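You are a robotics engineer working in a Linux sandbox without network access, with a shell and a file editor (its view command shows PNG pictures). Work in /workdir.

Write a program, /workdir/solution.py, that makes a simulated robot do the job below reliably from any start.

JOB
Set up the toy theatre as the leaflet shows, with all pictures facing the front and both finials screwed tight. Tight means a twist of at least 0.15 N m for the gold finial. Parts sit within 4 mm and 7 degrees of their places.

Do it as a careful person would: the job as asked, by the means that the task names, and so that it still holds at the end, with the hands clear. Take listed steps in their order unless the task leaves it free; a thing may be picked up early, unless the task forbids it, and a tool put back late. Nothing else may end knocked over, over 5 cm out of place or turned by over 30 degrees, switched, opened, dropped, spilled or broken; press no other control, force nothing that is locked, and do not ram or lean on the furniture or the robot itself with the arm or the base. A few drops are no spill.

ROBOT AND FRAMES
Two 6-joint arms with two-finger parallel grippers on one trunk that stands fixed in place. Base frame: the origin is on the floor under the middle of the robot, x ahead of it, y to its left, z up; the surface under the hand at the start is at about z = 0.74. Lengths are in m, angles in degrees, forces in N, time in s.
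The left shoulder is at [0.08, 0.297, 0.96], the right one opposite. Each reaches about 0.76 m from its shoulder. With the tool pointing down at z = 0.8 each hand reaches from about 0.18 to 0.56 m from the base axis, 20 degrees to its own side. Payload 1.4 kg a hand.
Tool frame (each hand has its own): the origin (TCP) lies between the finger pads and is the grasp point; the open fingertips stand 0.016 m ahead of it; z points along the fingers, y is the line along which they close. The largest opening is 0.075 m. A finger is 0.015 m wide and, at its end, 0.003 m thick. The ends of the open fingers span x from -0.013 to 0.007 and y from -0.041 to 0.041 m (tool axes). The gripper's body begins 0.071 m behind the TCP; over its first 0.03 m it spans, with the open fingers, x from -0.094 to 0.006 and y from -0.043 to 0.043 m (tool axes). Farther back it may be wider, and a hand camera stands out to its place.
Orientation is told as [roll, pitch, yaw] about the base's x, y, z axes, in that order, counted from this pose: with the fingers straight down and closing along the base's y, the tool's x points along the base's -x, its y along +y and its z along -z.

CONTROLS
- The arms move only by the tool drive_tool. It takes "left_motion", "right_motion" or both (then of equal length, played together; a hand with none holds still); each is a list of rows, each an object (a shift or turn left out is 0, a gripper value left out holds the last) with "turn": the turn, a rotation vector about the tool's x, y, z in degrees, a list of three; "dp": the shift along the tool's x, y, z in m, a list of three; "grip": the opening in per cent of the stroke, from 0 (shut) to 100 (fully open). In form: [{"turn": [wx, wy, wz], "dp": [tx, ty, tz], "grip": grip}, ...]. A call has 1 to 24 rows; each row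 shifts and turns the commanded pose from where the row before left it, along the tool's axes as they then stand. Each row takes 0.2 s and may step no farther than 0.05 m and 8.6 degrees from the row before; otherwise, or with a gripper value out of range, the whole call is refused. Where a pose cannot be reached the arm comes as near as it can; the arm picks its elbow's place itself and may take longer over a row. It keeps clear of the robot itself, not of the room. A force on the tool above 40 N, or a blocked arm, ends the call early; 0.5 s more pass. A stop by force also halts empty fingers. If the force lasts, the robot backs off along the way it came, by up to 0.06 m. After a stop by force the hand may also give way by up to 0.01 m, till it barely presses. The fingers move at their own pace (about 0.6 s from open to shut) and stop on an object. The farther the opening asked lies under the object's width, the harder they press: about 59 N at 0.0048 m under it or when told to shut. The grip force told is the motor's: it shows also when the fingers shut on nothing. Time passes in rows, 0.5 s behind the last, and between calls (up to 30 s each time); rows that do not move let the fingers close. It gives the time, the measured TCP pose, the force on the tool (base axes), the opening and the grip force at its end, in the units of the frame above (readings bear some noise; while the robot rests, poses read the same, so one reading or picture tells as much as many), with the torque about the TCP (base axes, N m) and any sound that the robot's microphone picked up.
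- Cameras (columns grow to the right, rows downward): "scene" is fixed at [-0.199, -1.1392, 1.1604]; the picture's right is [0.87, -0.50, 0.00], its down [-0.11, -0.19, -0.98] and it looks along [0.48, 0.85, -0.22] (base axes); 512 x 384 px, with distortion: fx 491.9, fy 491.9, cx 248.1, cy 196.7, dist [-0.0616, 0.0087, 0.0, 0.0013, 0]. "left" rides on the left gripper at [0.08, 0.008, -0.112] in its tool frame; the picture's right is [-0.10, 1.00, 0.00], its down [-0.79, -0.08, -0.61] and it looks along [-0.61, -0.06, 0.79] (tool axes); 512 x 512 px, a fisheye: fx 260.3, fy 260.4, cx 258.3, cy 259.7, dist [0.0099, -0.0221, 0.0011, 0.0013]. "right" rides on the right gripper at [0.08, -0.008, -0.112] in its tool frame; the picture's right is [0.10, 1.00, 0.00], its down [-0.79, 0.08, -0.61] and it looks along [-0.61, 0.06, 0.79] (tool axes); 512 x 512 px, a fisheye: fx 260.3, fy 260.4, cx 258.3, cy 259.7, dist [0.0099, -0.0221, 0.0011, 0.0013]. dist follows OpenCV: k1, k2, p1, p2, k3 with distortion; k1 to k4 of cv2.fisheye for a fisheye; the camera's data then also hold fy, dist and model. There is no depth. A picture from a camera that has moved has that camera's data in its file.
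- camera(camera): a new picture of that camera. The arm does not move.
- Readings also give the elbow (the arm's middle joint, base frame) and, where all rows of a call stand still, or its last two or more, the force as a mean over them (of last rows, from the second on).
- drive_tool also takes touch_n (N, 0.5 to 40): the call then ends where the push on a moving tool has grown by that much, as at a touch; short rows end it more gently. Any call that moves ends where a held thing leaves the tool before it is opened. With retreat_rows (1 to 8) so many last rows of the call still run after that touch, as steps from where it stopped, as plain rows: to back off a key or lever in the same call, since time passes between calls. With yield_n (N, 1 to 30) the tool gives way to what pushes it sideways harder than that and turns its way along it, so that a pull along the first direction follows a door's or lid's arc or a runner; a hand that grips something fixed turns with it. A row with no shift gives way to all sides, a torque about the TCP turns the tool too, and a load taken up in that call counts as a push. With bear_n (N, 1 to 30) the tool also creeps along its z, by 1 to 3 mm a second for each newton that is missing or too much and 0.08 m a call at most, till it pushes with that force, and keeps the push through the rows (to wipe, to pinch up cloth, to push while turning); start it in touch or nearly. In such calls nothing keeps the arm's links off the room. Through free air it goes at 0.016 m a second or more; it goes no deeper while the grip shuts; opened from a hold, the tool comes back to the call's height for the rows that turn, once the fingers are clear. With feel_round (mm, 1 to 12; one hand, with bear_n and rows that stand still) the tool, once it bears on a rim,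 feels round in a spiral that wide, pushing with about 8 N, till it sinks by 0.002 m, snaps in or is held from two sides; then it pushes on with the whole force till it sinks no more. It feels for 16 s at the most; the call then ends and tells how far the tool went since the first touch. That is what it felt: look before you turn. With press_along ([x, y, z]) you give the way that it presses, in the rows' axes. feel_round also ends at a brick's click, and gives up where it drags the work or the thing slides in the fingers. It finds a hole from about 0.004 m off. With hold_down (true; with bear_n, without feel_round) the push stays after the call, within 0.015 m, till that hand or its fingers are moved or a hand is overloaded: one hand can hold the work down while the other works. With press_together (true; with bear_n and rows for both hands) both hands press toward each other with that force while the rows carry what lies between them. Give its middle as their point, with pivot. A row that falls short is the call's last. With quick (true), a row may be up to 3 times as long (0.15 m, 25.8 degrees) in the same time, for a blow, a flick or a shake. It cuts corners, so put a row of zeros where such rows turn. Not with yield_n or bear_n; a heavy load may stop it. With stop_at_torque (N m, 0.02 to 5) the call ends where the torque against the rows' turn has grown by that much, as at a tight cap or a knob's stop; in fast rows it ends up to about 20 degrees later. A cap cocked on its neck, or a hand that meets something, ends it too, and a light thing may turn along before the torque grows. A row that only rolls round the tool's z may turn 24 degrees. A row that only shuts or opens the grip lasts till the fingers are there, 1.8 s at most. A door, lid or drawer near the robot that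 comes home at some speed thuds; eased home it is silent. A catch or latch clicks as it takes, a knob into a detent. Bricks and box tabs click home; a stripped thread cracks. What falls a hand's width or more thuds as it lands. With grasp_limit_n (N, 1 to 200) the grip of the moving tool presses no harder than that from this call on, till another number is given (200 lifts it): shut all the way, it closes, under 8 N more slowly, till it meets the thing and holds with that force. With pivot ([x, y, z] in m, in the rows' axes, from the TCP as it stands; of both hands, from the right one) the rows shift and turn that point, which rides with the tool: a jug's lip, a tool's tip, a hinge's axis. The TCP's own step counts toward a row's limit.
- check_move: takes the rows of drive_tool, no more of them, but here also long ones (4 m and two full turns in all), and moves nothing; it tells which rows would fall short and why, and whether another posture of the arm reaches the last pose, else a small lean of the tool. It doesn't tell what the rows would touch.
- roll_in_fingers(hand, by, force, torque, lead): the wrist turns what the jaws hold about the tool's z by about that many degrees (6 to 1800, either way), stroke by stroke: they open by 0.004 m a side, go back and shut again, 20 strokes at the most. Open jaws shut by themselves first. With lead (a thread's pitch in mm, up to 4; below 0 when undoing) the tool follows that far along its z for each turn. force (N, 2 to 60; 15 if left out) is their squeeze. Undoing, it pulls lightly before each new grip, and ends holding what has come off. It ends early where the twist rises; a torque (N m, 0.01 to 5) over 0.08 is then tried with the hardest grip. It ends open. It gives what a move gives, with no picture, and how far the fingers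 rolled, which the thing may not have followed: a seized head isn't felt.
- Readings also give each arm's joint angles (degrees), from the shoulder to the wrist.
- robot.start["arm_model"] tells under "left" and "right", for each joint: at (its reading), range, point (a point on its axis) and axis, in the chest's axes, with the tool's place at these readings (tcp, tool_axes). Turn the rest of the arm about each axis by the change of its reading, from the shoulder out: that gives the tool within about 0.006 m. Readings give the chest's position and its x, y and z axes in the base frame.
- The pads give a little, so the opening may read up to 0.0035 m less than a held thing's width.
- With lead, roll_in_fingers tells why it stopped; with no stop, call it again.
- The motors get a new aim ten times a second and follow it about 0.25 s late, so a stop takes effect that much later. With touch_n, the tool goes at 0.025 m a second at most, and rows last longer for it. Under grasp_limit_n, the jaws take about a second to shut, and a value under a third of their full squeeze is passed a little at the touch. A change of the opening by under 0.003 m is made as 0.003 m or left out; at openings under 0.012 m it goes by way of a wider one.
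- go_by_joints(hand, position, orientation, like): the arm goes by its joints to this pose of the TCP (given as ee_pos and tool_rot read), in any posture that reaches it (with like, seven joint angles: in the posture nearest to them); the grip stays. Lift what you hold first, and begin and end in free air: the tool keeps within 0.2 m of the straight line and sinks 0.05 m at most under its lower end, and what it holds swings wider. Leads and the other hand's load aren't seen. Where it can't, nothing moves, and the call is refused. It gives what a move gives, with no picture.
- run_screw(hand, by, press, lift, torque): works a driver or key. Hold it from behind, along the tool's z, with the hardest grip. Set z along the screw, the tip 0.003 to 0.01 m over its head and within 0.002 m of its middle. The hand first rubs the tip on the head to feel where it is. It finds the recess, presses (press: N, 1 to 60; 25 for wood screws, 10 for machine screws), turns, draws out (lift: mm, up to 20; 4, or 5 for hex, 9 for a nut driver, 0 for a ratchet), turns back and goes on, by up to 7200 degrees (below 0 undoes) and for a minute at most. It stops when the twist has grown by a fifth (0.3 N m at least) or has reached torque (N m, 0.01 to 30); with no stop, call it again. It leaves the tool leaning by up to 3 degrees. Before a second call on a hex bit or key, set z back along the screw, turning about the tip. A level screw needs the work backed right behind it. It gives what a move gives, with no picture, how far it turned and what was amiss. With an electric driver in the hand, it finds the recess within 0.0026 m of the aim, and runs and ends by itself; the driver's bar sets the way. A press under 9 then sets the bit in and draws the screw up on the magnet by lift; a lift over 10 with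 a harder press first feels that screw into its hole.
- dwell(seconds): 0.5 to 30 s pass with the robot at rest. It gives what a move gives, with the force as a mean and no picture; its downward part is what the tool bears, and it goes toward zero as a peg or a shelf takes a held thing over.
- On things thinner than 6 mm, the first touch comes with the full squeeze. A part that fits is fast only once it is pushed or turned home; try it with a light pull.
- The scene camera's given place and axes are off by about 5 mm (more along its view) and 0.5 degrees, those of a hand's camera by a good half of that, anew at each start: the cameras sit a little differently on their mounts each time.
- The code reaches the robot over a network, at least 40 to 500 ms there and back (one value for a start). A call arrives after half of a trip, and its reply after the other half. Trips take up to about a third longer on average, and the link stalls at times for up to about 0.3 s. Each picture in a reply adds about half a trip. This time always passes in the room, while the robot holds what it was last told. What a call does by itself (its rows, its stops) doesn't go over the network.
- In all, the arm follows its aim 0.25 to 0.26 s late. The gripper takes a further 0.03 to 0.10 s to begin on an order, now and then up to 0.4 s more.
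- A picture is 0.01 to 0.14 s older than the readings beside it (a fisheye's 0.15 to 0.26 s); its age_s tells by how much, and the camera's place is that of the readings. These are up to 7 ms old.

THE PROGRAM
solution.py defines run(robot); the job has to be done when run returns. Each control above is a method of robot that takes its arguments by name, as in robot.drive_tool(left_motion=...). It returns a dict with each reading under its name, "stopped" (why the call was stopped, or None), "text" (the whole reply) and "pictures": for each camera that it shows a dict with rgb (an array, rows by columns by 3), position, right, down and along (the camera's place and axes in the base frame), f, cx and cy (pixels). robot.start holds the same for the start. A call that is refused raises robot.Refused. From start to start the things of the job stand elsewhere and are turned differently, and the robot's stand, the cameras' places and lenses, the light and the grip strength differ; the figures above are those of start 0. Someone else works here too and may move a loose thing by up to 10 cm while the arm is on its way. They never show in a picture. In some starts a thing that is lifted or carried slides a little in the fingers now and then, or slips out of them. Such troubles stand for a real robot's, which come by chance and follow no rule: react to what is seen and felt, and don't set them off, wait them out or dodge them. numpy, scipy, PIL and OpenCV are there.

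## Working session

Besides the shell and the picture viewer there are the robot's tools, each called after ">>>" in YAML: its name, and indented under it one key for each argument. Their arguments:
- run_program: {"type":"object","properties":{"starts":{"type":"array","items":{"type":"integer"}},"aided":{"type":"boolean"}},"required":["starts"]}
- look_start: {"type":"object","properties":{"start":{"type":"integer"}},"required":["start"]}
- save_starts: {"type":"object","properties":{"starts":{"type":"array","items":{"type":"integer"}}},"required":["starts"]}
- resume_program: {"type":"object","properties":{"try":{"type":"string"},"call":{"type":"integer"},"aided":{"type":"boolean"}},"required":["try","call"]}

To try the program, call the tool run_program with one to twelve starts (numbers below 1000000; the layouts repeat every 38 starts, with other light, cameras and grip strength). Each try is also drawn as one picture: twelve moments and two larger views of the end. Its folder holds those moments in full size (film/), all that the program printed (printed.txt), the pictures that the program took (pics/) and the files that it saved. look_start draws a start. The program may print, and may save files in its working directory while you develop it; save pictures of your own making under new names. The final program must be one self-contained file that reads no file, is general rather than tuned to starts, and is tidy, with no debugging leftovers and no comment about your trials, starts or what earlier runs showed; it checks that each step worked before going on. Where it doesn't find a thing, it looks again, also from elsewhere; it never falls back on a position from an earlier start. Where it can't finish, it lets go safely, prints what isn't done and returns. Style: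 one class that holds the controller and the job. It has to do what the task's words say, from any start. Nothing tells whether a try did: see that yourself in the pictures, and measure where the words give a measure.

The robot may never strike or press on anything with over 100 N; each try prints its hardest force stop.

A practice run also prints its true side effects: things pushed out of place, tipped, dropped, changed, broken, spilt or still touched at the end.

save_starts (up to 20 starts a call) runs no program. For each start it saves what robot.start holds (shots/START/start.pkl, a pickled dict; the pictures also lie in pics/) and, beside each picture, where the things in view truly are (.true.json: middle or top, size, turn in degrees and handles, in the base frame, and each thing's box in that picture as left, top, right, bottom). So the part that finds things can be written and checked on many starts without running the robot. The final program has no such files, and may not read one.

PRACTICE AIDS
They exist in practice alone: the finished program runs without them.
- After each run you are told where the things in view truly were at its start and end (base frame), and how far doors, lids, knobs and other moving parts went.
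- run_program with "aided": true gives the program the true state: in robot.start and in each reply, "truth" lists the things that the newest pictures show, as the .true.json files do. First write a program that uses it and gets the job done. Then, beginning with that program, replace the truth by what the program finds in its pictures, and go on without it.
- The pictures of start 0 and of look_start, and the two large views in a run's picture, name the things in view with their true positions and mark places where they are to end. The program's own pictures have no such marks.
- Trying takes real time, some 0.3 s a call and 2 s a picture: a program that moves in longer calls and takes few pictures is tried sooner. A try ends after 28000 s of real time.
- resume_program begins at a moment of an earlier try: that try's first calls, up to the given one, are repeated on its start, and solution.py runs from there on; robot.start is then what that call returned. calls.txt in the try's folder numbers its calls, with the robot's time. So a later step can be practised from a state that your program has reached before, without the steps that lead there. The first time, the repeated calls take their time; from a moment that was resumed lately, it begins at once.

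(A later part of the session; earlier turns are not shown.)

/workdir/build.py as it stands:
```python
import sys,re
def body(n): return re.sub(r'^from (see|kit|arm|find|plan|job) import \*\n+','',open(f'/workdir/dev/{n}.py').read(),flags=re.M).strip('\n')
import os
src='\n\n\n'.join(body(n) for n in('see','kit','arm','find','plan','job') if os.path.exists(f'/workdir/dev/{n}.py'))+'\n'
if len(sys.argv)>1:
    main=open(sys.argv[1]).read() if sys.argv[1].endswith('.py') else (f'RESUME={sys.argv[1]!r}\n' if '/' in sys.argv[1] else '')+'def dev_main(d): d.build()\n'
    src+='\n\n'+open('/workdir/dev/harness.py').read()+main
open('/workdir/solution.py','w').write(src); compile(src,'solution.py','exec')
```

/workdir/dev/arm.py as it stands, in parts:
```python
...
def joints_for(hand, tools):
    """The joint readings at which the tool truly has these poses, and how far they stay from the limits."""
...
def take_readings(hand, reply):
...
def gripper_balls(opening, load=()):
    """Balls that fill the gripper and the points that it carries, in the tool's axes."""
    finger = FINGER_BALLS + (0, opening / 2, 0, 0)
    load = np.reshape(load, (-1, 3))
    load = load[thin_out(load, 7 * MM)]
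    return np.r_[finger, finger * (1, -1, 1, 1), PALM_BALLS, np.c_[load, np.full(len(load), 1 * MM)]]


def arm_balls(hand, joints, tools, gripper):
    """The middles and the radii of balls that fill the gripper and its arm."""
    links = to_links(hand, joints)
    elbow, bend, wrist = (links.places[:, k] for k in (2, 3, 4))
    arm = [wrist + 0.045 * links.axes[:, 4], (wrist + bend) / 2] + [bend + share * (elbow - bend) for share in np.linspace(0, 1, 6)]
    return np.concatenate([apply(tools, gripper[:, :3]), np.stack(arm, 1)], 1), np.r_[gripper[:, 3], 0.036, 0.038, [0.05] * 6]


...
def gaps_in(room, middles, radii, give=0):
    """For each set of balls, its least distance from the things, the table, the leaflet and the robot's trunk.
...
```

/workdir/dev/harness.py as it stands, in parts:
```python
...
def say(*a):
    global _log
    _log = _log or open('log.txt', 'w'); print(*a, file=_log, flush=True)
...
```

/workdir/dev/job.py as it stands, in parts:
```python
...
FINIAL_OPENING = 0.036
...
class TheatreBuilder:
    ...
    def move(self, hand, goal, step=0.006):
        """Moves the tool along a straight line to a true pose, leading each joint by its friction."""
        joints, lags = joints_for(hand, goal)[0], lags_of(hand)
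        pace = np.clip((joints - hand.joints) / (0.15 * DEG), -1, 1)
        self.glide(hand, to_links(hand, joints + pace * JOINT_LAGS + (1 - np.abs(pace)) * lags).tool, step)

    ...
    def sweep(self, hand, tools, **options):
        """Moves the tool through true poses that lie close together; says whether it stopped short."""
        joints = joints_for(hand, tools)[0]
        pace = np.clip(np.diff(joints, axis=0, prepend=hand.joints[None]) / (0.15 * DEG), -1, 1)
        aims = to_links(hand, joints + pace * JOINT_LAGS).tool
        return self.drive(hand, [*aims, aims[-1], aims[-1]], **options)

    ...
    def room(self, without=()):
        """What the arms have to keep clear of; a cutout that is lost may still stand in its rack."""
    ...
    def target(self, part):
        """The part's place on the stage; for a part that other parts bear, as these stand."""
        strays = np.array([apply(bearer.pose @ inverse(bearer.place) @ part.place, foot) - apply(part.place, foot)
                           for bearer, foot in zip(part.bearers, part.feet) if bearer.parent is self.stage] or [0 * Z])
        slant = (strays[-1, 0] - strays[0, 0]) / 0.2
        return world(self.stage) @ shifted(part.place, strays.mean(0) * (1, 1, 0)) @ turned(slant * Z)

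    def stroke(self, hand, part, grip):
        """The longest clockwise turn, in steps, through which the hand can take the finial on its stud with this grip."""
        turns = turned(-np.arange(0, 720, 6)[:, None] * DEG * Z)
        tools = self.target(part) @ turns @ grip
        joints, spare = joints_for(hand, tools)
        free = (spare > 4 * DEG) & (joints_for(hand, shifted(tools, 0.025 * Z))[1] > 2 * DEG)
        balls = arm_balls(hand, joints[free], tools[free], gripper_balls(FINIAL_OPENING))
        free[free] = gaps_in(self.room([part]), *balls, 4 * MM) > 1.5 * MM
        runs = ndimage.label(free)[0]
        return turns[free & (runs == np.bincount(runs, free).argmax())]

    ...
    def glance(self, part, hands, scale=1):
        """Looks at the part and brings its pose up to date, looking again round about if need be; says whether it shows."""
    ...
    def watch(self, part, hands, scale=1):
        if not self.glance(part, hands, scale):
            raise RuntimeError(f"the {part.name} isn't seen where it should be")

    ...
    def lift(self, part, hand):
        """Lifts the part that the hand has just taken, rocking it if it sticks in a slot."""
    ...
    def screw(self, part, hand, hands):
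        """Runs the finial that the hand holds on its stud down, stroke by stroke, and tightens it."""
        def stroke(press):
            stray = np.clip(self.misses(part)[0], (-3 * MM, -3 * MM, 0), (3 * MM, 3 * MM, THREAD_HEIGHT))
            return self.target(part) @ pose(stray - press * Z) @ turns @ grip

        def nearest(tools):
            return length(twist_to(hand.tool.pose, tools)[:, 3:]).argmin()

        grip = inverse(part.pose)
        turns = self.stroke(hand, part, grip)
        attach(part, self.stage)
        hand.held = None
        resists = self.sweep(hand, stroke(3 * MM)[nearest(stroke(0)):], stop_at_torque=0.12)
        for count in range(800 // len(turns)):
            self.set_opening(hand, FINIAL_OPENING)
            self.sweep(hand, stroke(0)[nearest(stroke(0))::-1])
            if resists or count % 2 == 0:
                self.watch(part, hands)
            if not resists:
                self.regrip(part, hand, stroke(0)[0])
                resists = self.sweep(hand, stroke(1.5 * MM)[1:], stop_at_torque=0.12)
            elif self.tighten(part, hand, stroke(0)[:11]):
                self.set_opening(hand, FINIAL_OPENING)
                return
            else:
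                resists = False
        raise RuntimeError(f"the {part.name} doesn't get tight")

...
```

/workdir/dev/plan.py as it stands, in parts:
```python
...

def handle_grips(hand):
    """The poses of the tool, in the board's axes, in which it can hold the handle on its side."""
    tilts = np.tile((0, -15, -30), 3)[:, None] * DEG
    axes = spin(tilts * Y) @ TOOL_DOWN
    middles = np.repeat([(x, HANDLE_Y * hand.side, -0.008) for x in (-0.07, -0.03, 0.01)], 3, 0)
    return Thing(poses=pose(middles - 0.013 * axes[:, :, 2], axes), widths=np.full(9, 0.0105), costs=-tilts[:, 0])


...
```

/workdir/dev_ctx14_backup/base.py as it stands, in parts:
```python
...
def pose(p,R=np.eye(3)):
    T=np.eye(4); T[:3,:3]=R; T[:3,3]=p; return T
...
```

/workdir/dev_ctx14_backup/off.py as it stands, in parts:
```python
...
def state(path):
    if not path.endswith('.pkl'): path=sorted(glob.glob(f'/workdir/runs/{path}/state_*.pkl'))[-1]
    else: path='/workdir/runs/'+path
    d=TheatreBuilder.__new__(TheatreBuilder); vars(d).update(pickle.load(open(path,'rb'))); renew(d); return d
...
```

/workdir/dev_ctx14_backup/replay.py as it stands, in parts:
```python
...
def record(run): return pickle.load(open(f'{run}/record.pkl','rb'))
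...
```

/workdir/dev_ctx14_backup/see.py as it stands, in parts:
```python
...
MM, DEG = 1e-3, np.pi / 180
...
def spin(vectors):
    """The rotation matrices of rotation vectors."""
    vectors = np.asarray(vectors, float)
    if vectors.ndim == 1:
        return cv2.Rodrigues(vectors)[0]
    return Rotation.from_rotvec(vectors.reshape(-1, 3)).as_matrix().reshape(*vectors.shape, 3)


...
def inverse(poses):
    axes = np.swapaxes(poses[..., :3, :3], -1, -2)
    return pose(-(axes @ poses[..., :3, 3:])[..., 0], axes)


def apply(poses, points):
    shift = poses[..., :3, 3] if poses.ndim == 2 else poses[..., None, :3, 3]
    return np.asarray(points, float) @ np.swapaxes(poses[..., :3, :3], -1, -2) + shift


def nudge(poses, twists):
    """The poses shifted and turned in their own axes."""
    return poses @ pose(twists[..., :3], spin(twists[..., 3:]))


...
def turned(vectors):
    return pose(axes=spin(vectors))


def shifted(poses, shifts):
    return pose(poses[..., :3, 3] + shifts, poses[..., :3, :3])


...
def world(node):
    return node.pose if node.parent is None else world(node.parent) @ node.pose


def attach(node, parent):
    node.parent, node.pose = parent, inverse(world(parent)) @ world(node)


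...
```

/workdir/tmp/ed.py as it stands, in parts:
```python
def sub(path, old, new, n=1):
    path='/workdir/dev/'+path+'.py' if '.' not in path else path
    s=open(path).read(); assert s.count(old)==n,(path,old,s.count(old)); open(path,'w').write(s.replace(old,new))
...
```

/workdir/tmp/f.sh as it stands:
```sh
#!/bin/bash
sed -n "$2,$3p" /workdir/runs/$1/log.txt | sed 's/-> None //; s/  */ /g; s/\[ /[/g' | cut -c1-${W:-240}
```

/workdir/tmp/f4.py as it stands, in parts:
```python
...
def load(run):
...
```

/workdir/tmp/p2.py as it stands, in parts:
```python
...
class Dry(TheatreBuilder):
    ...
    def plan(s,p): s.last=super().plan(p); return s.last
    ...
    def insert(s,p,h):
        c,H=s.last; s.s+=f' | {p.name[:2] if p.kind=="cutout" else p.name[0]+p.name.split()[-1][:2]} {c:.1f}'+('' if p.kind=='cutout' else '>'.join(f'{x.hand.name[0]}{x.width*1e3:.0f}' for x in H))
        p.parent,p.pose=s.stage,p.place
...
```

```bash
cd /workdir && W=170 tmp/f.sh 043_start225 708 1114 | grep -v 'align ok\|set_opening' | awk 'NR<70 || NR%6==0' | head -120
```

```text
== checkpoint 579 left finial t=1023.5
#579 > install left finial
 #579 plan left finial 2.8 r24 1s
 #579 > take left finial thing
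 #582 < travel right [347.5 -309.8 799.3] -> True 5.4s F[0.5 0.2 1.6] w39.1 err[0.3 1.3 0.5 0.3 -0.2 0.5]
 lef seen 0.93 col 0.60 sh 0.95
 #584 < move right [348.7 -314. 767.4] 1.7s F[-0.4 0.2 1. ] w39.1 err[-1.2 -0.8 -1.2 -0. -0.1 -0.2]
 lef seen 0.94 col 0.41 sh 0.88
 #586 < take 12.0s 
 #586 > lift left finial right
 #587 < move right [346.6 -314.8 795.5] 2.6s F[0. 0.5 -0.9] w22.1 err[0.7 -0.5 -0.2 -0. 0.1 -0. ]
 #587 < lift 2.6s 
 #587 > insert left finial right
 #587 > park left
 #588 < travel left [270. 360. 970.] -> True 4.6s F[1.4 -0.8 1.4] w0.0 err[1.3 -0.9 2.6 0.5 -0.5 0.4]
 #588 < park -> True 4.6s 
 #590 < travel right [401.2 14.9 966.6] -> True 13.9s F[-2.2 -2.9 -1.1] w22.1 err[0.2 -2.1 0.9 -0.1 -0.2 -0.9]
 lef seen 0.86 col 0.68 sh 0.84 miss [1.6 -3. 39.2 1.6 -3. 39.2] tilt [-0. -0.3 -1. ]
 #591 > stand_by left finial right array
 #591 > aim left array 0.19 0.6109 [[0.4 -0.1 1.1]] [[array,array],[array,array],[array,array],[array,array]]
 #592 < travel left [458.5 135.1 965.4] -> True 6.1s F[-1.7 0.4 -0.8] w0.0 err[-2.6 3.5 -0.5 0.6 0.1 0.3]
 #592 < aim -> True 7.6s 
 #592 < stand_by -> [right,left] 7.6s 
 lef seen 0.92 col 0.46 sh 0.72 miss [1.2 -2.5 38.9 1.2 -2.5 38.9] tilt [0.1 -0.2 -1. ]
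 #594 > peck left finial right [right,left]
 #595 < move right [401.1 6.2 943.8] 0.004 3.4s F[1.8 1.8 1. ] w22.1 err[-0.2 0. -0.5 -0.1 0.1 -0. ]
 lef seen 0.89 col 0.45 sh 0.83 miss [-0.8 -7.4 16.1 -0.8 -7.4 16.1] tilt [-0.1 0.2 0.2]
 #598 < move right [400.5 7.4 932.4] 0.002 4.7s F[1.6 1.3 1.9] w22.1 err[0.1 -0.3 3.7 0.6 -0.6 -0.1]
 lef seen 0.88 col 0.45 sh 0.70 miss [0.3 -7.6 10.2 0.3 -7.6 10.2] tilt [0.6 -0.7 -0.1]
 #601 < move right [400.6 15. 942.2] 0.004 4.5s F[-2.1 -2.1 -1.9] w22.1 err[-0.1 -1.6 -2.6 -0.3 0.1 -0.3]
 lef seen 0.91 col 0.45 sh 0.77 miss [1.7 -3. 12.9 1.7 -3. 12.9] tilt [-0.2 0.1 -0.6]
 #604 < move right [400.4 15. 931.8] 0.002 4.5s F[1.9 1.5 3.3] w22.1 err[0.6 -0.8 5. 0.3 -0.4 -0.2]
 lef seen 0.90 col 0.45 sh 0.77 miss [1. -1.5 10.3 1. -1.5 10.3] tilt [0.2 -0.4 -0.3]
 #607 < move right [399.7 15.9 942.2] 0.004 4.1s F[-0.9 -1.2 -0.5] w22.1 err[-1.2 -1.2 -3.2 -0.1 0.1 0.1]
 lef seen 0.88 col 0.46 sh 0.66 miss [-1.4 -0.8 12.4 -1.4 -0.8 12.4] tilt [-0.1 0.1 0.1]
 #610 < move right [399.4 16.1 931.9] 0.002 6.3s F[2.6 1.7 5.1] w22.1 err[0.1 -0.5 1.4 -0. -0.2 0. ]
 lef seen 0.88 col 0.46 sh 0.75 miss [-0.2 0.8 6.8 -0.2 0.8 6.8] tilt [0. -0.2 -0.1]
 #612 < peck 43.0s 
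 #612 < insert -> [right,left] 72.5s 
 #612 > screw left finial right [right,left]
 #613 sweep 9 False J6 11 Tz 0.09 F [-0.9 -2.3 0.3] err [-0.5 -0.1 4.2]
 #615 sweep 9 False J6 58 Tz -0.05 F [-1.3 -1.3 -1.3] err [-1. 0.7 -2. ]
 lef seen 0.97 col 0.49 sh 0.83 miss [-0.1 0.3 6.6 -0.1 0.3 6.6] tilt [0. -0.2 -0.1]
 #618 < move right [400.2 15.2 932.3] 0.004 1.3s F[0. -0.5 -0.6] w36.0 err[-0.2 -0.9 -1.4 -0.2 0.1 0.1]
 #619 < move right [400.3 15.8 933.2] 0.004 0.8s F[-0.6 -0.4 0.5] w36.0 err[-0.3 -0.1 -1.8 -0.1 0.1 -0.2]
 #621 sweep 8 False J6 11 Tz 0.06 F [1. 1.4 0.4] err [-0.8 0.2 1.2]
 #623 sweep 9 False J6 59 Tz 0.0 F [-1.4 0.5 -0.6] err [0.2 -0. -1.7]
 #624 < move right [400.2 15.2 932.3] 0.004 0.7s F[-1.4 -0.2 0.4] w35.7 err[0.1 -0.3 -1.7 0.1 0. 0. ]
 #625 < move right [400.1 15.4 933.5] 0.004 0.7s F[-2.5 -0.4 -0.3] w35.7 err[-0.3 -0.3 -2.5 -0.1 0.1 0. ]
 #627 sweep 8 False J6 11 Tz 0.05 F [2.3 1.2 1.2] err [-0.4 0.3 0.5]
 #629 sweep 9 False J6 58 Tz -0.01 F [-2. -1.6 -0.4] err [-0.8 -0.9 -2. ]
 lef seen 0.94 col 0.49 sh 0.79 miss [-0.1 -0.6 6.6 -0.1 -0.6 6.6] tilt [0. -0.2 -0.2]
 #632 < move right [400.5 14.5 932.3] 0.004 1.1s F[-0.6 -0.4 0.9] w36.4 err[-0.2 -0.4 -1.7 -0.1 0.1 -0.3]
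 #633 < move right [400.6 14.7 933.4] 0.004 0.7s F[0.1 -0.2 -0.1] w36.4 err[-0.7 -0.6 -2.5 -0.2 0.1 0.1]
 #635 sweep 8 False J6 11 Tz 0.03 F [-1.4 -0.6 0.5] err [-1. -0.1 0.3]
 #637 sweep 9 False J6 59 Tz -0.04 F [0. -0.3 -0.8] err [-0.2 -0.2 -1.9]
 #638 < move right [400.5 14.5 932.3] 0.004 0.7s F[-1.3 -1.5 -1.7] w35.7 err[-0.4 0.3 -2.5 -0.2 0.3 0.1]
 #639 < move right [400.8 14.3 934.1] 0.004 1.1s F[0. 0. -0.3] w35.7 err[0.2 0.2 0.4 -0. -0.1 -0. ]
 #640 < move right [400.4 14.3 932.5] 0.004 0.7s F[1.2 1.2 1. ] w35.7 err[0.7 0.1 -1.1 0.1 -0.1 -0. ]
 #642 sweep 8 False J6 11 Tz 0.07 F [0.8 1.2 0. ] err [-0.2 0.3 0.2]
 #644 sweep 9 False J6 59 Tz 0.04 F [3. 2.3 1.8] err [-1.1 0.5 -1.9]
 lef seen 0.97 col 0.46 sh 0.77 miss [0.2 -2. 6. 0.2 -2. 6. ] tilt [0.1 -0.2 -0.3]
 #647 < move right [401.3 13.3 932.3] 0.004 1.3s F[2.2 1.6 0.6] w35.7 err[-0.2 -0.6 0.5 -0. 0. -0.1]
 #649 sweep 8 False J6 11 Tz 0.08 F [1.7 1.7 1.2] err [-1.5 0.2 1.6]
 #651 sweep 9 False J6 59 Tz -0.03 F [-2.1 -1.6 -0.5] err [-0.2 0.3 -1.8]
 #652 < move right [401.3 13.3 932.3] 0.004 0.8s F[-0.8 -0.6 -0.8] w36.4 err[0.1 0. 1.1 -0.1 -0. 0. ]
 #654 sweep 8 False J6 11 Tz 0.06 F [1.8 0.7 1.6] err [-0.8 -0.6 2.3]
 #656 sweep 9 False J6 59 Tz -0.05 F [-3.8 -3.7 -1.6] err [0.6 -0.5 -1.9]
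 lef seen 0.97 col 0.49 sh 0.73 miss [0.4 -1.9 5.7 0.4 -1.9 5.7] tilt [0.1 -0.2 -0.3]
 #661 < move right [402.8 14. 934. ] 0.004 0.7s F[-2.3 -0.7 -1.3] w35.7 err[-0.7 -1.5 -1.9 -0.1 0.2 -0.1]
 #671 sweep 9 False J6 59 Tz -0.01 F [-1. -1.5 -0.3] err [-0.5 -0.9 -1.5]
 #680 < move right [400.9 14. 932.5] 0.004 0.7s F[0.9 -0.4 -0.6] w35.4 err[-1. -1.2 -2.7 -0.2 0.3 0. ]
 #689 < move right [402. 13.9 932.5] 0.004 0.7s F[-0.4 -0.9 0.4] w35.4 err[-0.9 -1.7 -2.2 -0.2 0.2 0.1]
 #697 < move right [402.1 13.8 934.2] 0.004 0.7s F[-2.5 -2. -1.3] w35.7 err[-0.5 -1.1 -2. -0.1 0.1 0.1]
 #708 sweep 9 False J6 59 Tz -0.05 F [-2.3 -2.9 -0.6] err [-0.8 -0.3 -3.4]
 #717 < move right [402. 13.2 932.7] 0.004 0.6s F[-1.4 -1.9 -1.6] w36.4 err[-1. -1.5 -1.7 -0.2 0.3 -0.1]
 #727 sweep 9 False J6 59 Tz -0.01 F [-5.7 -4.7 -1.3] err [-0.8 0.9 -1.8]
 #736 < move right [401.7 13.4 930.7] 0.004 0.9s F[-1.6 -1.4 -0.9] w35.7 err[-0.4 -0.5 -2.1 -0.1 0.3 0.1]
 #746 sweep 8 False J6 11 Tz 0.07 F [1.9 1.2 1.9] err [-1.5 -0. 2.1]
 #755 sweep 9 False J6 59 Tz -0.01 F [-1.3 -1.9 -0.7] err [-0.3 -0.4 -1.8]
 #764 < move right [401.6 13.7 930.5] 0.004 0.8s F[1.4 0.7 0.6] w36.4 err[0.6 0.4 0.5 0.2 -0.3 -0.1]
 #774 sweep 8 False J6 11 Tz 0.03 F [1.9 1.8 2. ] err [-1.7 0.4 0.8]
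 lef seen 0.94 col 0.49 sh 0.74 miss [0.3 -1.7 3.3 0.3 -1.7 3.3] tilt [0.1 -0. 0.1]
 #792 < move right [402.1 14.5 932.1] 0.004 0.7s F[-1.5 -2.1 -0.1] w35.7 err[-1.6 -0.5 -1.3 -0.2 0.4 0. ]
 #803 < move right [401.5 13.4 929.4] 0.004 0.8s F[2.1 1. 0.5] w35.7 err[-0. -0.9 -1.6 -0.1 -0. -0.1]
 #812 < move right [401.8 13.5 931.4] 0.004 0.7s F[-1. -1.1 -0.9] w36.4 err[-1.1 -1. -3.3 -0.3 0.1 -0.1]
 #822 sweep 9 False J6 59 Tz -0.03 F [-1.6 -2.2 -0.8] err [0.1 -0.7 -2.7]
 #831 sweep 9 False J6 59 Tz -0.03 F [0.8 -0.5 0.4] err [0.4 -0.5 -2.1]
 #840 < move right [401.1 12.8 930.4] 0.004 0.9s F[-1.4 -1.3 0.2] w35.7 err[-0.7 -0.7 -2.1 -0.2 0.2 0.1]
 #850 sweep 9 False J6 59 Tz -0.02 F [-2.4 -1.8 -0.3] err [-0.9 -1.7 -2.6]
 #859 < move right [400.6 12. 928.5] 0.004 0.9s F[-1.4 -0.3 -1. ] w36.4 err[0.4 -0.7 -0.3 -0.2 0.1 -0.2]
 #870 < move right [401.1 13.3 927.5] 0.004 0.7s F[-0.6 0.1 0.4] w35.7 err[0.1 -0.9 -1.9 -0.2 0.1 -0. ]
 #879 < move right [400.7 13.2 927.6] 0.004 1.3s F[-0.8 -0.6 -0.6] w36.4 err[-1. -0.7 -1.5 -0.2 0.1 0. ]
 #889 sweep 9 False J6 59 Tz -0.01 F [-5.4 -4.7 -2.2] err [-0.5 -0.7 -2.1]
 #897 sweep 7 False J6 60 Tz -0.02 F [0.5 0.1 0. ] err [-0.8 -0. -1. ]
 #903 sweep 1 False J6 35 Tz 0.07 F [1.3 1.9 0.7] err [1. -0.3 0.2]
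 #910 sweep 1 False J6 53 Tz 0.05 F [2.1 1.7 1.6] err [-1.1 -1.2 -0.1]
 #916 sweep 1 False J6 18 Tz 0.05 F [0.3 -0.1 -1.1] err [-1.6 -0.6 -0.1]
 #925 sweep 9 False J6 60 Tz -0.01 F [-0.1 0.9 0.4] err [-0.6 -0.5 -1.8]
 #935 drive_tool ! stopped in row 7 (right hand): the torque grew by the amount asked; the commanded pose is now the measured one ['stopped in row 7 (right hand): the tor
 #941 sweep 1 False J6 47 Tz 0.04 F [1.3 1.8 1.2] err [0.4 -0.1 0.9]
 #947 sweep 1 False J6 12 Tz 0.03 F [0.1 -0.9 0.2] err [0.5 -0.3 1.5]
 #954 sweep 1 False J6 31 Tz 0.36 F [2.1 0.4 0.6] err [0.7 0.2 -0. ]
== checkpoint 958 step t=1615.2
```

```bash
cd /workdir && cat > tmp/z6.py <<'E'
import sys; sys.path.insert(0,'/workdir/dev')
from off import *
import __main__; __main__.Thing=Thing
d=state('043_start225/state_579.pkl'); p=d.P['left finial']
L,C=pickle.load(open('runs/043_start225/record.pkl','rb'))
l=[x for x in L if x['n'] in (611,612) and x['hand']=='right'][0]
grip=inverse(l['poses']['left finial'])@l['tool']; hand=d.right
c,H=d.plan(p); print(c,H[0].hand.name,H[0].pose[:3,3]*1e3,H[0].pose[:3,2]*100,grip[:3,3]*1e3,grip[:3,2]*100)
for g in (H[0].pose,grip):
    turns = turned(-np.arange(0, 360, 6)[:, None] * DEG * Z)
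    tools = d.target(p) @ turns @ g
    joints, spare = joints_for(hand, tools)
    print(spare/DEG); print(joints_for(hand, shifted(tools, 0.025 * Z))[1]/DEG)
    print(gaps_in(d.room([p]),*arm_balls(hand, joints, tools, gripper_balls(FINIAL_OPENING)),4*MM)*1e3); print(len(d.stroke(hand,p,g)))
E
python tmp/z6.py
```

```text
2.8076002626970076 right [-0.9  3.4 21. ] [  6.7 -25.  -96.6] [ 1.  -3.  18.5] [ -6.5  24.7 -96.7]
[ -3.8  -9.9 -15.9 -21.9 -27.8 -33.7 -39.5 -45.3 -51.1 -56.9 -61.3 -55.6 -49.8 -44.  -38.2 -32.4 -26.5 -20.6 -14.6  -8.6  -3.7  -1.7   0.5   2.7   5.    7.3   9.5  11.8  13.9  16.   17.9  19.8  21.4
  23.   24.3  25.5  26.3  26.8  27.1  27.4  27.5  27.4  27.3  27.   26.6  25.8  24.7  23.4  21.9  20.3  18.5  16.6  14.6  12.5  10.3   8.1   5.8   3.5   1.3  -0.9]
[-11.4 -13.8 -16.1 -21.8 -27.8 -33.6 -39.5 -45.3 -51.1 -56.9 -61.4 -55.6 -49.8 -44.  -38.2 -32.4 -26.5 -20.6 -17.2 -14.8 -12.4 -10.   -7.5  -5.   -2.4   0.1   2.5   4.9   7.2   9.4  11.4  13.3  15.1
  16.7  18.1  18.9  19.5  20.   20.3  20.6  20.7  20.6  20.5  20.2  19.8  19.3  18.5  17.2  15.6  13.9  12.1  10.1   8.    5.7   3.4   1.   -1.5  -4.   -6.5  -9. ]
[6.7 6.7 6.6 6.3 6.  5.6 5.1 4.8 4.6 4.8 5.2 5.6 5.5 5.  4.6 4.6 4.9 4.7 4.5 4.6 4.5 4.6 4.5 4.5 4.5 4.6 4.6 4.5 4.6 5.1 5.5 5.9 6.3 6.6 6.8 6.7 6.6 6.3 5.8 5.  4.6 4.5 4.6 4.7 4.6 4.5 4.5 4.6 4.5
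 4.6 4.5 4.5 4.6 4.5 4.6 5.1 5.3 5.8 6.2 6.6]
29
[ 18.5  20.2  21.9  23.3  24.6  25.8  26.4  26.9  27.2  27.4  27.5  27.4  27.3  27.   26.6  25.9  24.8  23.6  22.1  20.6  18.8  17.   15.   12.9  10.8   8.6   6.4   4.2   2.   -0.   -3.7  -9.7 -15.7
 -21.7 -27.7 -33.5 -39.4 -45.2 -51.  -56.8 -61.4 -55.6 -49.8 -44.  -38.2 -32.3 -26.4 -20.5 -14.5  -8.5  -2.5  -0.5   1.6   3.7   5.9   8.1  10.3  12.5  14.6  16.6]
[ 12.   13.9  15.6  17.1  18.5  19.2  19.7  20.2  20.5  20.7  20.8  20.7  20.6  20.3  19.9  19.4  18.7  17.4  15.9  14.2  12.4  10.5   8.4   6.2   4.    1.6  -0.7  -3.1  -5.5  -7.8 -10.1 -12.3 -15.7
 -21.7 -27.6 -33.5 -39.4 -45.2 -51.  -56.8 -61.4 -55.6 -49.8 -44.  -38.2 -32.4 -26.5 -20.5 -14.9 -12.9 -10.7  -8.4  -6.1  -3.7  -1.3   1.1   3.5   5.7   8.   10.1]
[3.4 3.8 4.3 4.6 4.8 4.7 4.4 3.9 3.4 3.  2.3 2.  2.  2.3 2.2 2.  2.  2.1 2.  2.2 2.  2.  2.3 2.  2.2 2.7 2.9 3.5 4.1 4.5 4.9 5.1 5.  4.7 4.3 3.7 3.  2.5 2.1 2.3 2.9 3.3 2.9 2.5 2.  2.1 2.3 2.4 2.
 2.1 1.9 2.1 1.9 2.  2.  2.2 2.  2.  2.1 2.7]
29
```

```bash
cd /workdir && cat > tmp/e18.py <<'E'
from ed import *
sub('plan','''def handle_grips(hand):''','''def shallow(grip):
    """The grip on a finial, raised if the fingertips reach down too near to its foot."""
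    return shifted(grip, max(0, 5.5 * MM - apply(grip, 16 * MM * Z)[2]) * Z)


def handle_grips(hand):''')
sub('job','''        tools = self.target(part) @ turns @ grip
        joints, spare''','''        tools = self.target(part) @ turns @ shallow(grip)
        joints, spare''')
sub('job','''            return self.target(part) @ pose(stray - press * Z) @ turns @ grip
''','''            return self.target(part) @ pose(stray - press * Z) @ turns @ grip
''')
sub('job','''stroke(3 * MM)[nearest(stroke(0)):], stop_at_torque=0.12)
''','''stroke(3 * MM)[nearest(stroke(0)):], stop_at_torque=0.12)
        grip = shallow(grip)
''')
E
PYTHONPATH=tmp python tmp/e18.py; grep -n "def apply" -A5 dev/see.py; grep -n "def finial_model" -A8 dev/kit.py
cat > tmp/s2.py <<'E'
RESUME='041_start225/state_091.pkl'
def dev_main(d):
    L,C=_pk.load(open('/workdir/runs/041_start225/record.pkl','rb'))
    for n,name,kw,rep in C:
        if 91<n<=103 and name=='drive_tool':
            for h in d.hands:
                for row in kw.get(h.name+'_motion',[]):
                    h.aim=nudge(h.aim,np.r_[row.get('dp',(0,0,0)),np.array(row.get('turn',(0,0,0)))*DEG])
    for h in d.hands: take_readings(h,d.robot.start)
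    d.robot.n=103
    l=[x for x in L if x['n']==101][0]; p=d.P['pine tree']; hand=d.right
    p.pose=inverse(world(p.parent))@l['poses']['pine tree']
    d.watch(p,[hand]); attach(p,hand.tool); hand.held=p; hand.width=0.004
    try: d.lift(p,hand)
    finally: d.glance(p,[hand]); d.glance(p,[hand])
E
python build.py tmp/s2.py
```

```text
43:def apply(poses, points):
44-    shift = poses[..., :3, 3] if poses.ndim == 2 else poses[..., None, :3, 3]
45-    return np.asarray(points, float) @ np.swapaxes(poses[..., :3, :3], -1, -2) + shift
46-
47-
48-def nudge(poses, twists):
116:def finial_model():
117-    """Origin in the middle of its foot."""
118-    profile = [(12.2, 0), (12.2, 11.5), (5.5, 15.5), (8.1, 20.5), (4.4, 26)]
119-    return shape(*[loft(ring(*low), ring(*high), 'gold') for low, high in zip(profile, profile[1:])], pitch=2 * MM)
120-
121-
122-def make_parts():
123-    """The parts in the order of the leaflet.
124-
```

>>> resume_program:
  try: "041_start225"
  call: 103

```text
start 225: the program ran to its end; ended at 216 s after 4 calls; force stops 0; side effects: flat pine is still touched; picture: runs/044_start225/film.png
truly, at the start (base frame, m): flower bank cutout middle [0.333, 0.17, 0.765], turned -90.0 degrees; creature cutout middle [0.387, 0.169, 0.796], turned -90.0 degrees; oak tree cutout middle [0.443, 0.22, 0.804], turned -90.0 degrees; pine tree cutout middle [0.443, 0.12, 0.8], turned -90.0 degrees; tower cutout middle [0.44, -0.365, 0.81], turned -90.0 degrees; mountain cutout middle [0.501, 0.17, 0.791], turned -90.0 degrees; night sky cutout middle [0.559, 0.17, 0.815], turned -90.0 degrees; left curtain post middle [0.545, -0.323, 0.829], turned -90.0 degrees; right curtain post middle [0.376, -0.528, 0.748], turned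 -103.0 degrees; theatre arch middle [0.445, -0.25, 0.774], turned -180.0 degrees; gold finial middle [0.35, -0.315, 0.759], turned -90.0 degrees; gold finial middle [0.35, -0.395, 0.759], turned -90.0 degrees; folded red t-shirt middle [0.6, -0.614, 0.771], turned -89.0 degrees; folded red t-shirt middle [0.61, -0.61, 0.75], turned -91.0 degrees
truly, at the end (base frame, m): flower bank cutout middle [0.418, -0.081, 0.772], turned -90.0 degrees; creature cutout middle [0.442, -0.084, 0.804], turned -90.0 degrees; oak tree cutout middle [0.438, 0.219, 0.804], turned -90.0 degrees; pine tree cutout middle [0.443, 0.123, 0.835], turned -88.0 degrees; tower cutout middle [0.439, -0.366, 0.81], turned -90.0 degrees; mountain cutout middle [0.496, 0.169, 0.791], turned -90.0 degrees; night sky cutout middle [0.554, 0.17, 0.815], turned -90.0 degrees; left curtain post middle [0.544, -0.323, 0.829], turned -90.0 degrees; right curtain post middle [0.376, -0.528, 0.748], turned -103.0 degrees; theatre arch middle [0.444, -0.251, 0.774], turned -180.0 degrees; gold finial middle [0.349, -0.317, 0.759], turned -90.0 degrees; gold finial middle [0.35, -0.397, 0.759], turned -90.0 degrees; theatre parts board middle [0.442, -0.081, 0.752], turned -90.0 degrees; theatre stage middle [0.467, -0.081, 0.755], turned -90.0 degrees; theatre leaflet middle [0.751, -0.209, 0.873], turned -98.0 degrees
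real 27s
```

```bash
cd /workdir && cut -c1-220 runs/044_start225/log.txt
```

```text
#104 align ok 0.2s [(849, 0.79)] {'stage': (98, 1.0), 'pine tree': (94, 0.65)} r[ 3.   0.3 -0.   0.1  0.5 -0.1] pt[ 0.1  0.   0.1 -0.   0.2  0.6]
      pin seen 0.71 col 0.64 sh 0.65
#104 > lift pine tree right
  #105 < move right [442.9 108.9 855.2] -> None 12.7s F[-2.8 -2.5 -1.2] w3.4 err[ 0.9  2.   5.1  0.4 -0.4  0.3]
#105 < lift -> None 12.7s 
#106 align ok 0.2s [(909, 0.8)] {'stage': (97, 1.0), 'pine tree': (77, 0.77)} r[-0.7 -3.   0.4  0.4 -0.2  0.2] st[-0.  -0.3  0.   0.   0.   0. ] pt[ 0.   0.1  0.   0.  -0.1  0.3]
      pin seen 0.75 col 0.62 sh 0.77
#107 align ok 0.2s [(906, 0.81)] {'stage': (96, 1.0), 'pine tree': (79, 0.77)} r[ 0.2  0.1 -0.  -0.1  0.   0. ] st[ 0.3  0.3  0.   0.   0.  -0. ] pt[-0.   0.   0.   0.  -0.   0.3]
      pin seen 0.75 col 0.61 sh 0.77
== checkpoint 107 end t=215.9
```

```bash
cd /workdir && cat > tmp/s2.py <<'E'
RESUME='041_start225/state_091.pkl'
def dev_main(d):
    L,C=_pk.load(open('/workdir/runs/041_start225/record.pkl','rb'))
    for n,name,kw,rep in C:
        if 91<n<=104 and name=='drive_tool':
            for h in d.hands:
                for row in kw.get(h.name+'_motion',[]):
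                    h.aim=nudge(h.aim,np.r_[row.get('dp',(0,0,0)),np.array(row.get('turn',(0,0,0)))*DEG])
    l=[x for x in L if x['n']==101][0]; p=d.P['pine tree']; hand=d.right
    take_readings(hand,[c for c in C if c[0]==103][0][3]); start=hand.tool.pose
    p.pose=inverse(world(p.parent))@l['poses']['pine tree']; attach(p,hand.tool); hand.held=p; hand.width=0.004
    for h in d.hands: take_readings(h,d.robot.start)
    d.robot.n=104; angles=np.arange(24)[:, None] * 30 * DEG; height=0.03
    say('short',(hand.tool.pose-start)[:3,3]*1e3)
    for rock in (4, 7):
        d.move(hand, start)
        d.sweep(hand, shifted(start, rock * MM * spin(angles * Z) @ X + angles / angles.max() * 0.014 * Z))
        d.move(hand, shifted(start, height * Z))
        if hand.tool.pose[2, 3] > start[2, 3] + height - 0.014: break
    d.glance(p,[hand]); d.glance(p,[hand])
E
python build.py tmp/s2.py
```

```text
(no output)
```

>>> resume_program:
  try: "041_start225"
  call: 104

```text
start 225: the program ran to its end; ended at 226 s after 6 calls; force stops 0; side effects: flat pine is still touched; picture: runs/045_start225/film.png
truly, at the start (base frame, m): flower bank cutout middle [0.333, 0.17, 0.765], turned -90.0 degrees; creature cutout middle [0.387, 0.169, 0.796], turned -90.0 degrees; oak tree cutout middle [0.443, 0.22, 0.804], turned -90.0 degrees; pine tree cutout middle [0.443, 0.12, 0.8], turned -90.0 degrees; tower cutout middle [0.44, -0.365, 0.81], turned -90.0 degrees; mountain cutout middle [0.501, 0.17, 0.791], turned -90.0 degrees; night sky cutout middle [0.559, 0.17, 0.815], turned -90.0 degrees; left curtain post middle [0.545, -0.323, 0.829], turned -90.0 degrees; right curtain post middle [0.376, -0.528, 0.748], turned -103.0 degrees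; theatre arch middle [0.445, -0.25, 0.774], turned -180.0 degrees; gold finial middle [0.35, -0.315, 0.759], turned -90.0 degrees; gold finial middle [0.35, -0.395, 0.759], turned -90.0 degrees; folded red t-shirt middle [0.6, -0.614, 0.771], turned -89.0 degrees; folded red t-shirt middle [0.61, -0.61, 0.75], turned -91.0 degrees
truly, at the end (base frame, m): flower bank cutout middle [0.419, -0.081, 0.772], turned -90.0 degrees; creature cutout middle [0.443, -0.083, 0.804], turned -90.0 degrees; oak tree cutout middle [0.441, 0.22, 0.804], turned -90.0 degrees; pine tree cutout middle [0.442, 0.119, 0.829], turned -88.0 degrees; tower cutout middle [0.44, -0.365, 0.81], turned -90.0 degrees; mountain cutout middle [0.499, 0.17, 0.791], turned -90.0 degrees; night sky cutout middle [0.557, 0.17, 0.815], turned -90.0 degrees; left curtain post middle [0.545, -0.323, 0.829], turned -90.0 degrees; right curtain post middle [0.376, -0.528, 0.748], turned -103.0 degrees; theatre arch middle [0.445, -0.25, 0.774], turned -180.0 degrees; gold finial middle [0.35, -0.316, 0.759], turned -90.0 degrees; gold finial middle [0.35, -0.396, 0.759], turned -90.0 degrees; theatre parts board middle [0.444, -0.08, 0.752], turned -90.0 degrees; theatre stage middle [0.469, -0.08, 0.755], turned -90.0 degrees; theatre leaflet middle [0.751, -0.209, 0.873], turned -98.0 degrees
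real 47s
```

```bash
cd /workdir && cut -c1-220 runs/045_start225/log.txt
```

```text
short [ 0.7 -0.7  3.8]
#105 < move right [443.1 111.3 826.7] -> None 15.7s F[1.5 1.  0.5] w3.4 err[-0.  -0.7  2.2 -0.   0.3 -0.3]
#107 sweep 24 False J6 42 Tz 0.03 F [-3.4 -2.  -0.4] err [-1.5 -0.3 -1. ]
#108 < move right [443.1 111.3 856.7] -> None 4.2s F[-0.2 -0.6 -0.2] w3.4 err[-0.8 -0.5  0.1 -0.1  0.3 -0.1]
#109 align ok 0.2s [(905, 0.8)] {'stage': (100, 1.0), 'pine tree': (90, 0.53)} r[ 3.9 -1.5  0.2  0.2  0.5  0.1] st[ 0.3 -0.   0.   0.   0.   0.1] pt[ 0.5  0.1 -0.   0.1 -0.   0.8]
      pin seen 0.76 col 0.58 sh 0.53
#110 align ok 0.2s [(913, 0.79)] {'stage': (100, 1.0), 'pine tree': (96, 0.47)} r[ 0.  0. -0.  0. -0. -0.] pt[-0.3  0.  -0.   0.   0.3  0.5]
      pin seen 0.76 col 0.58 sh 0.47
== checkpoint 110 end t=225.6
```

```bash
cd /workdir && python build.py dev && echo built
```

```text
built
```

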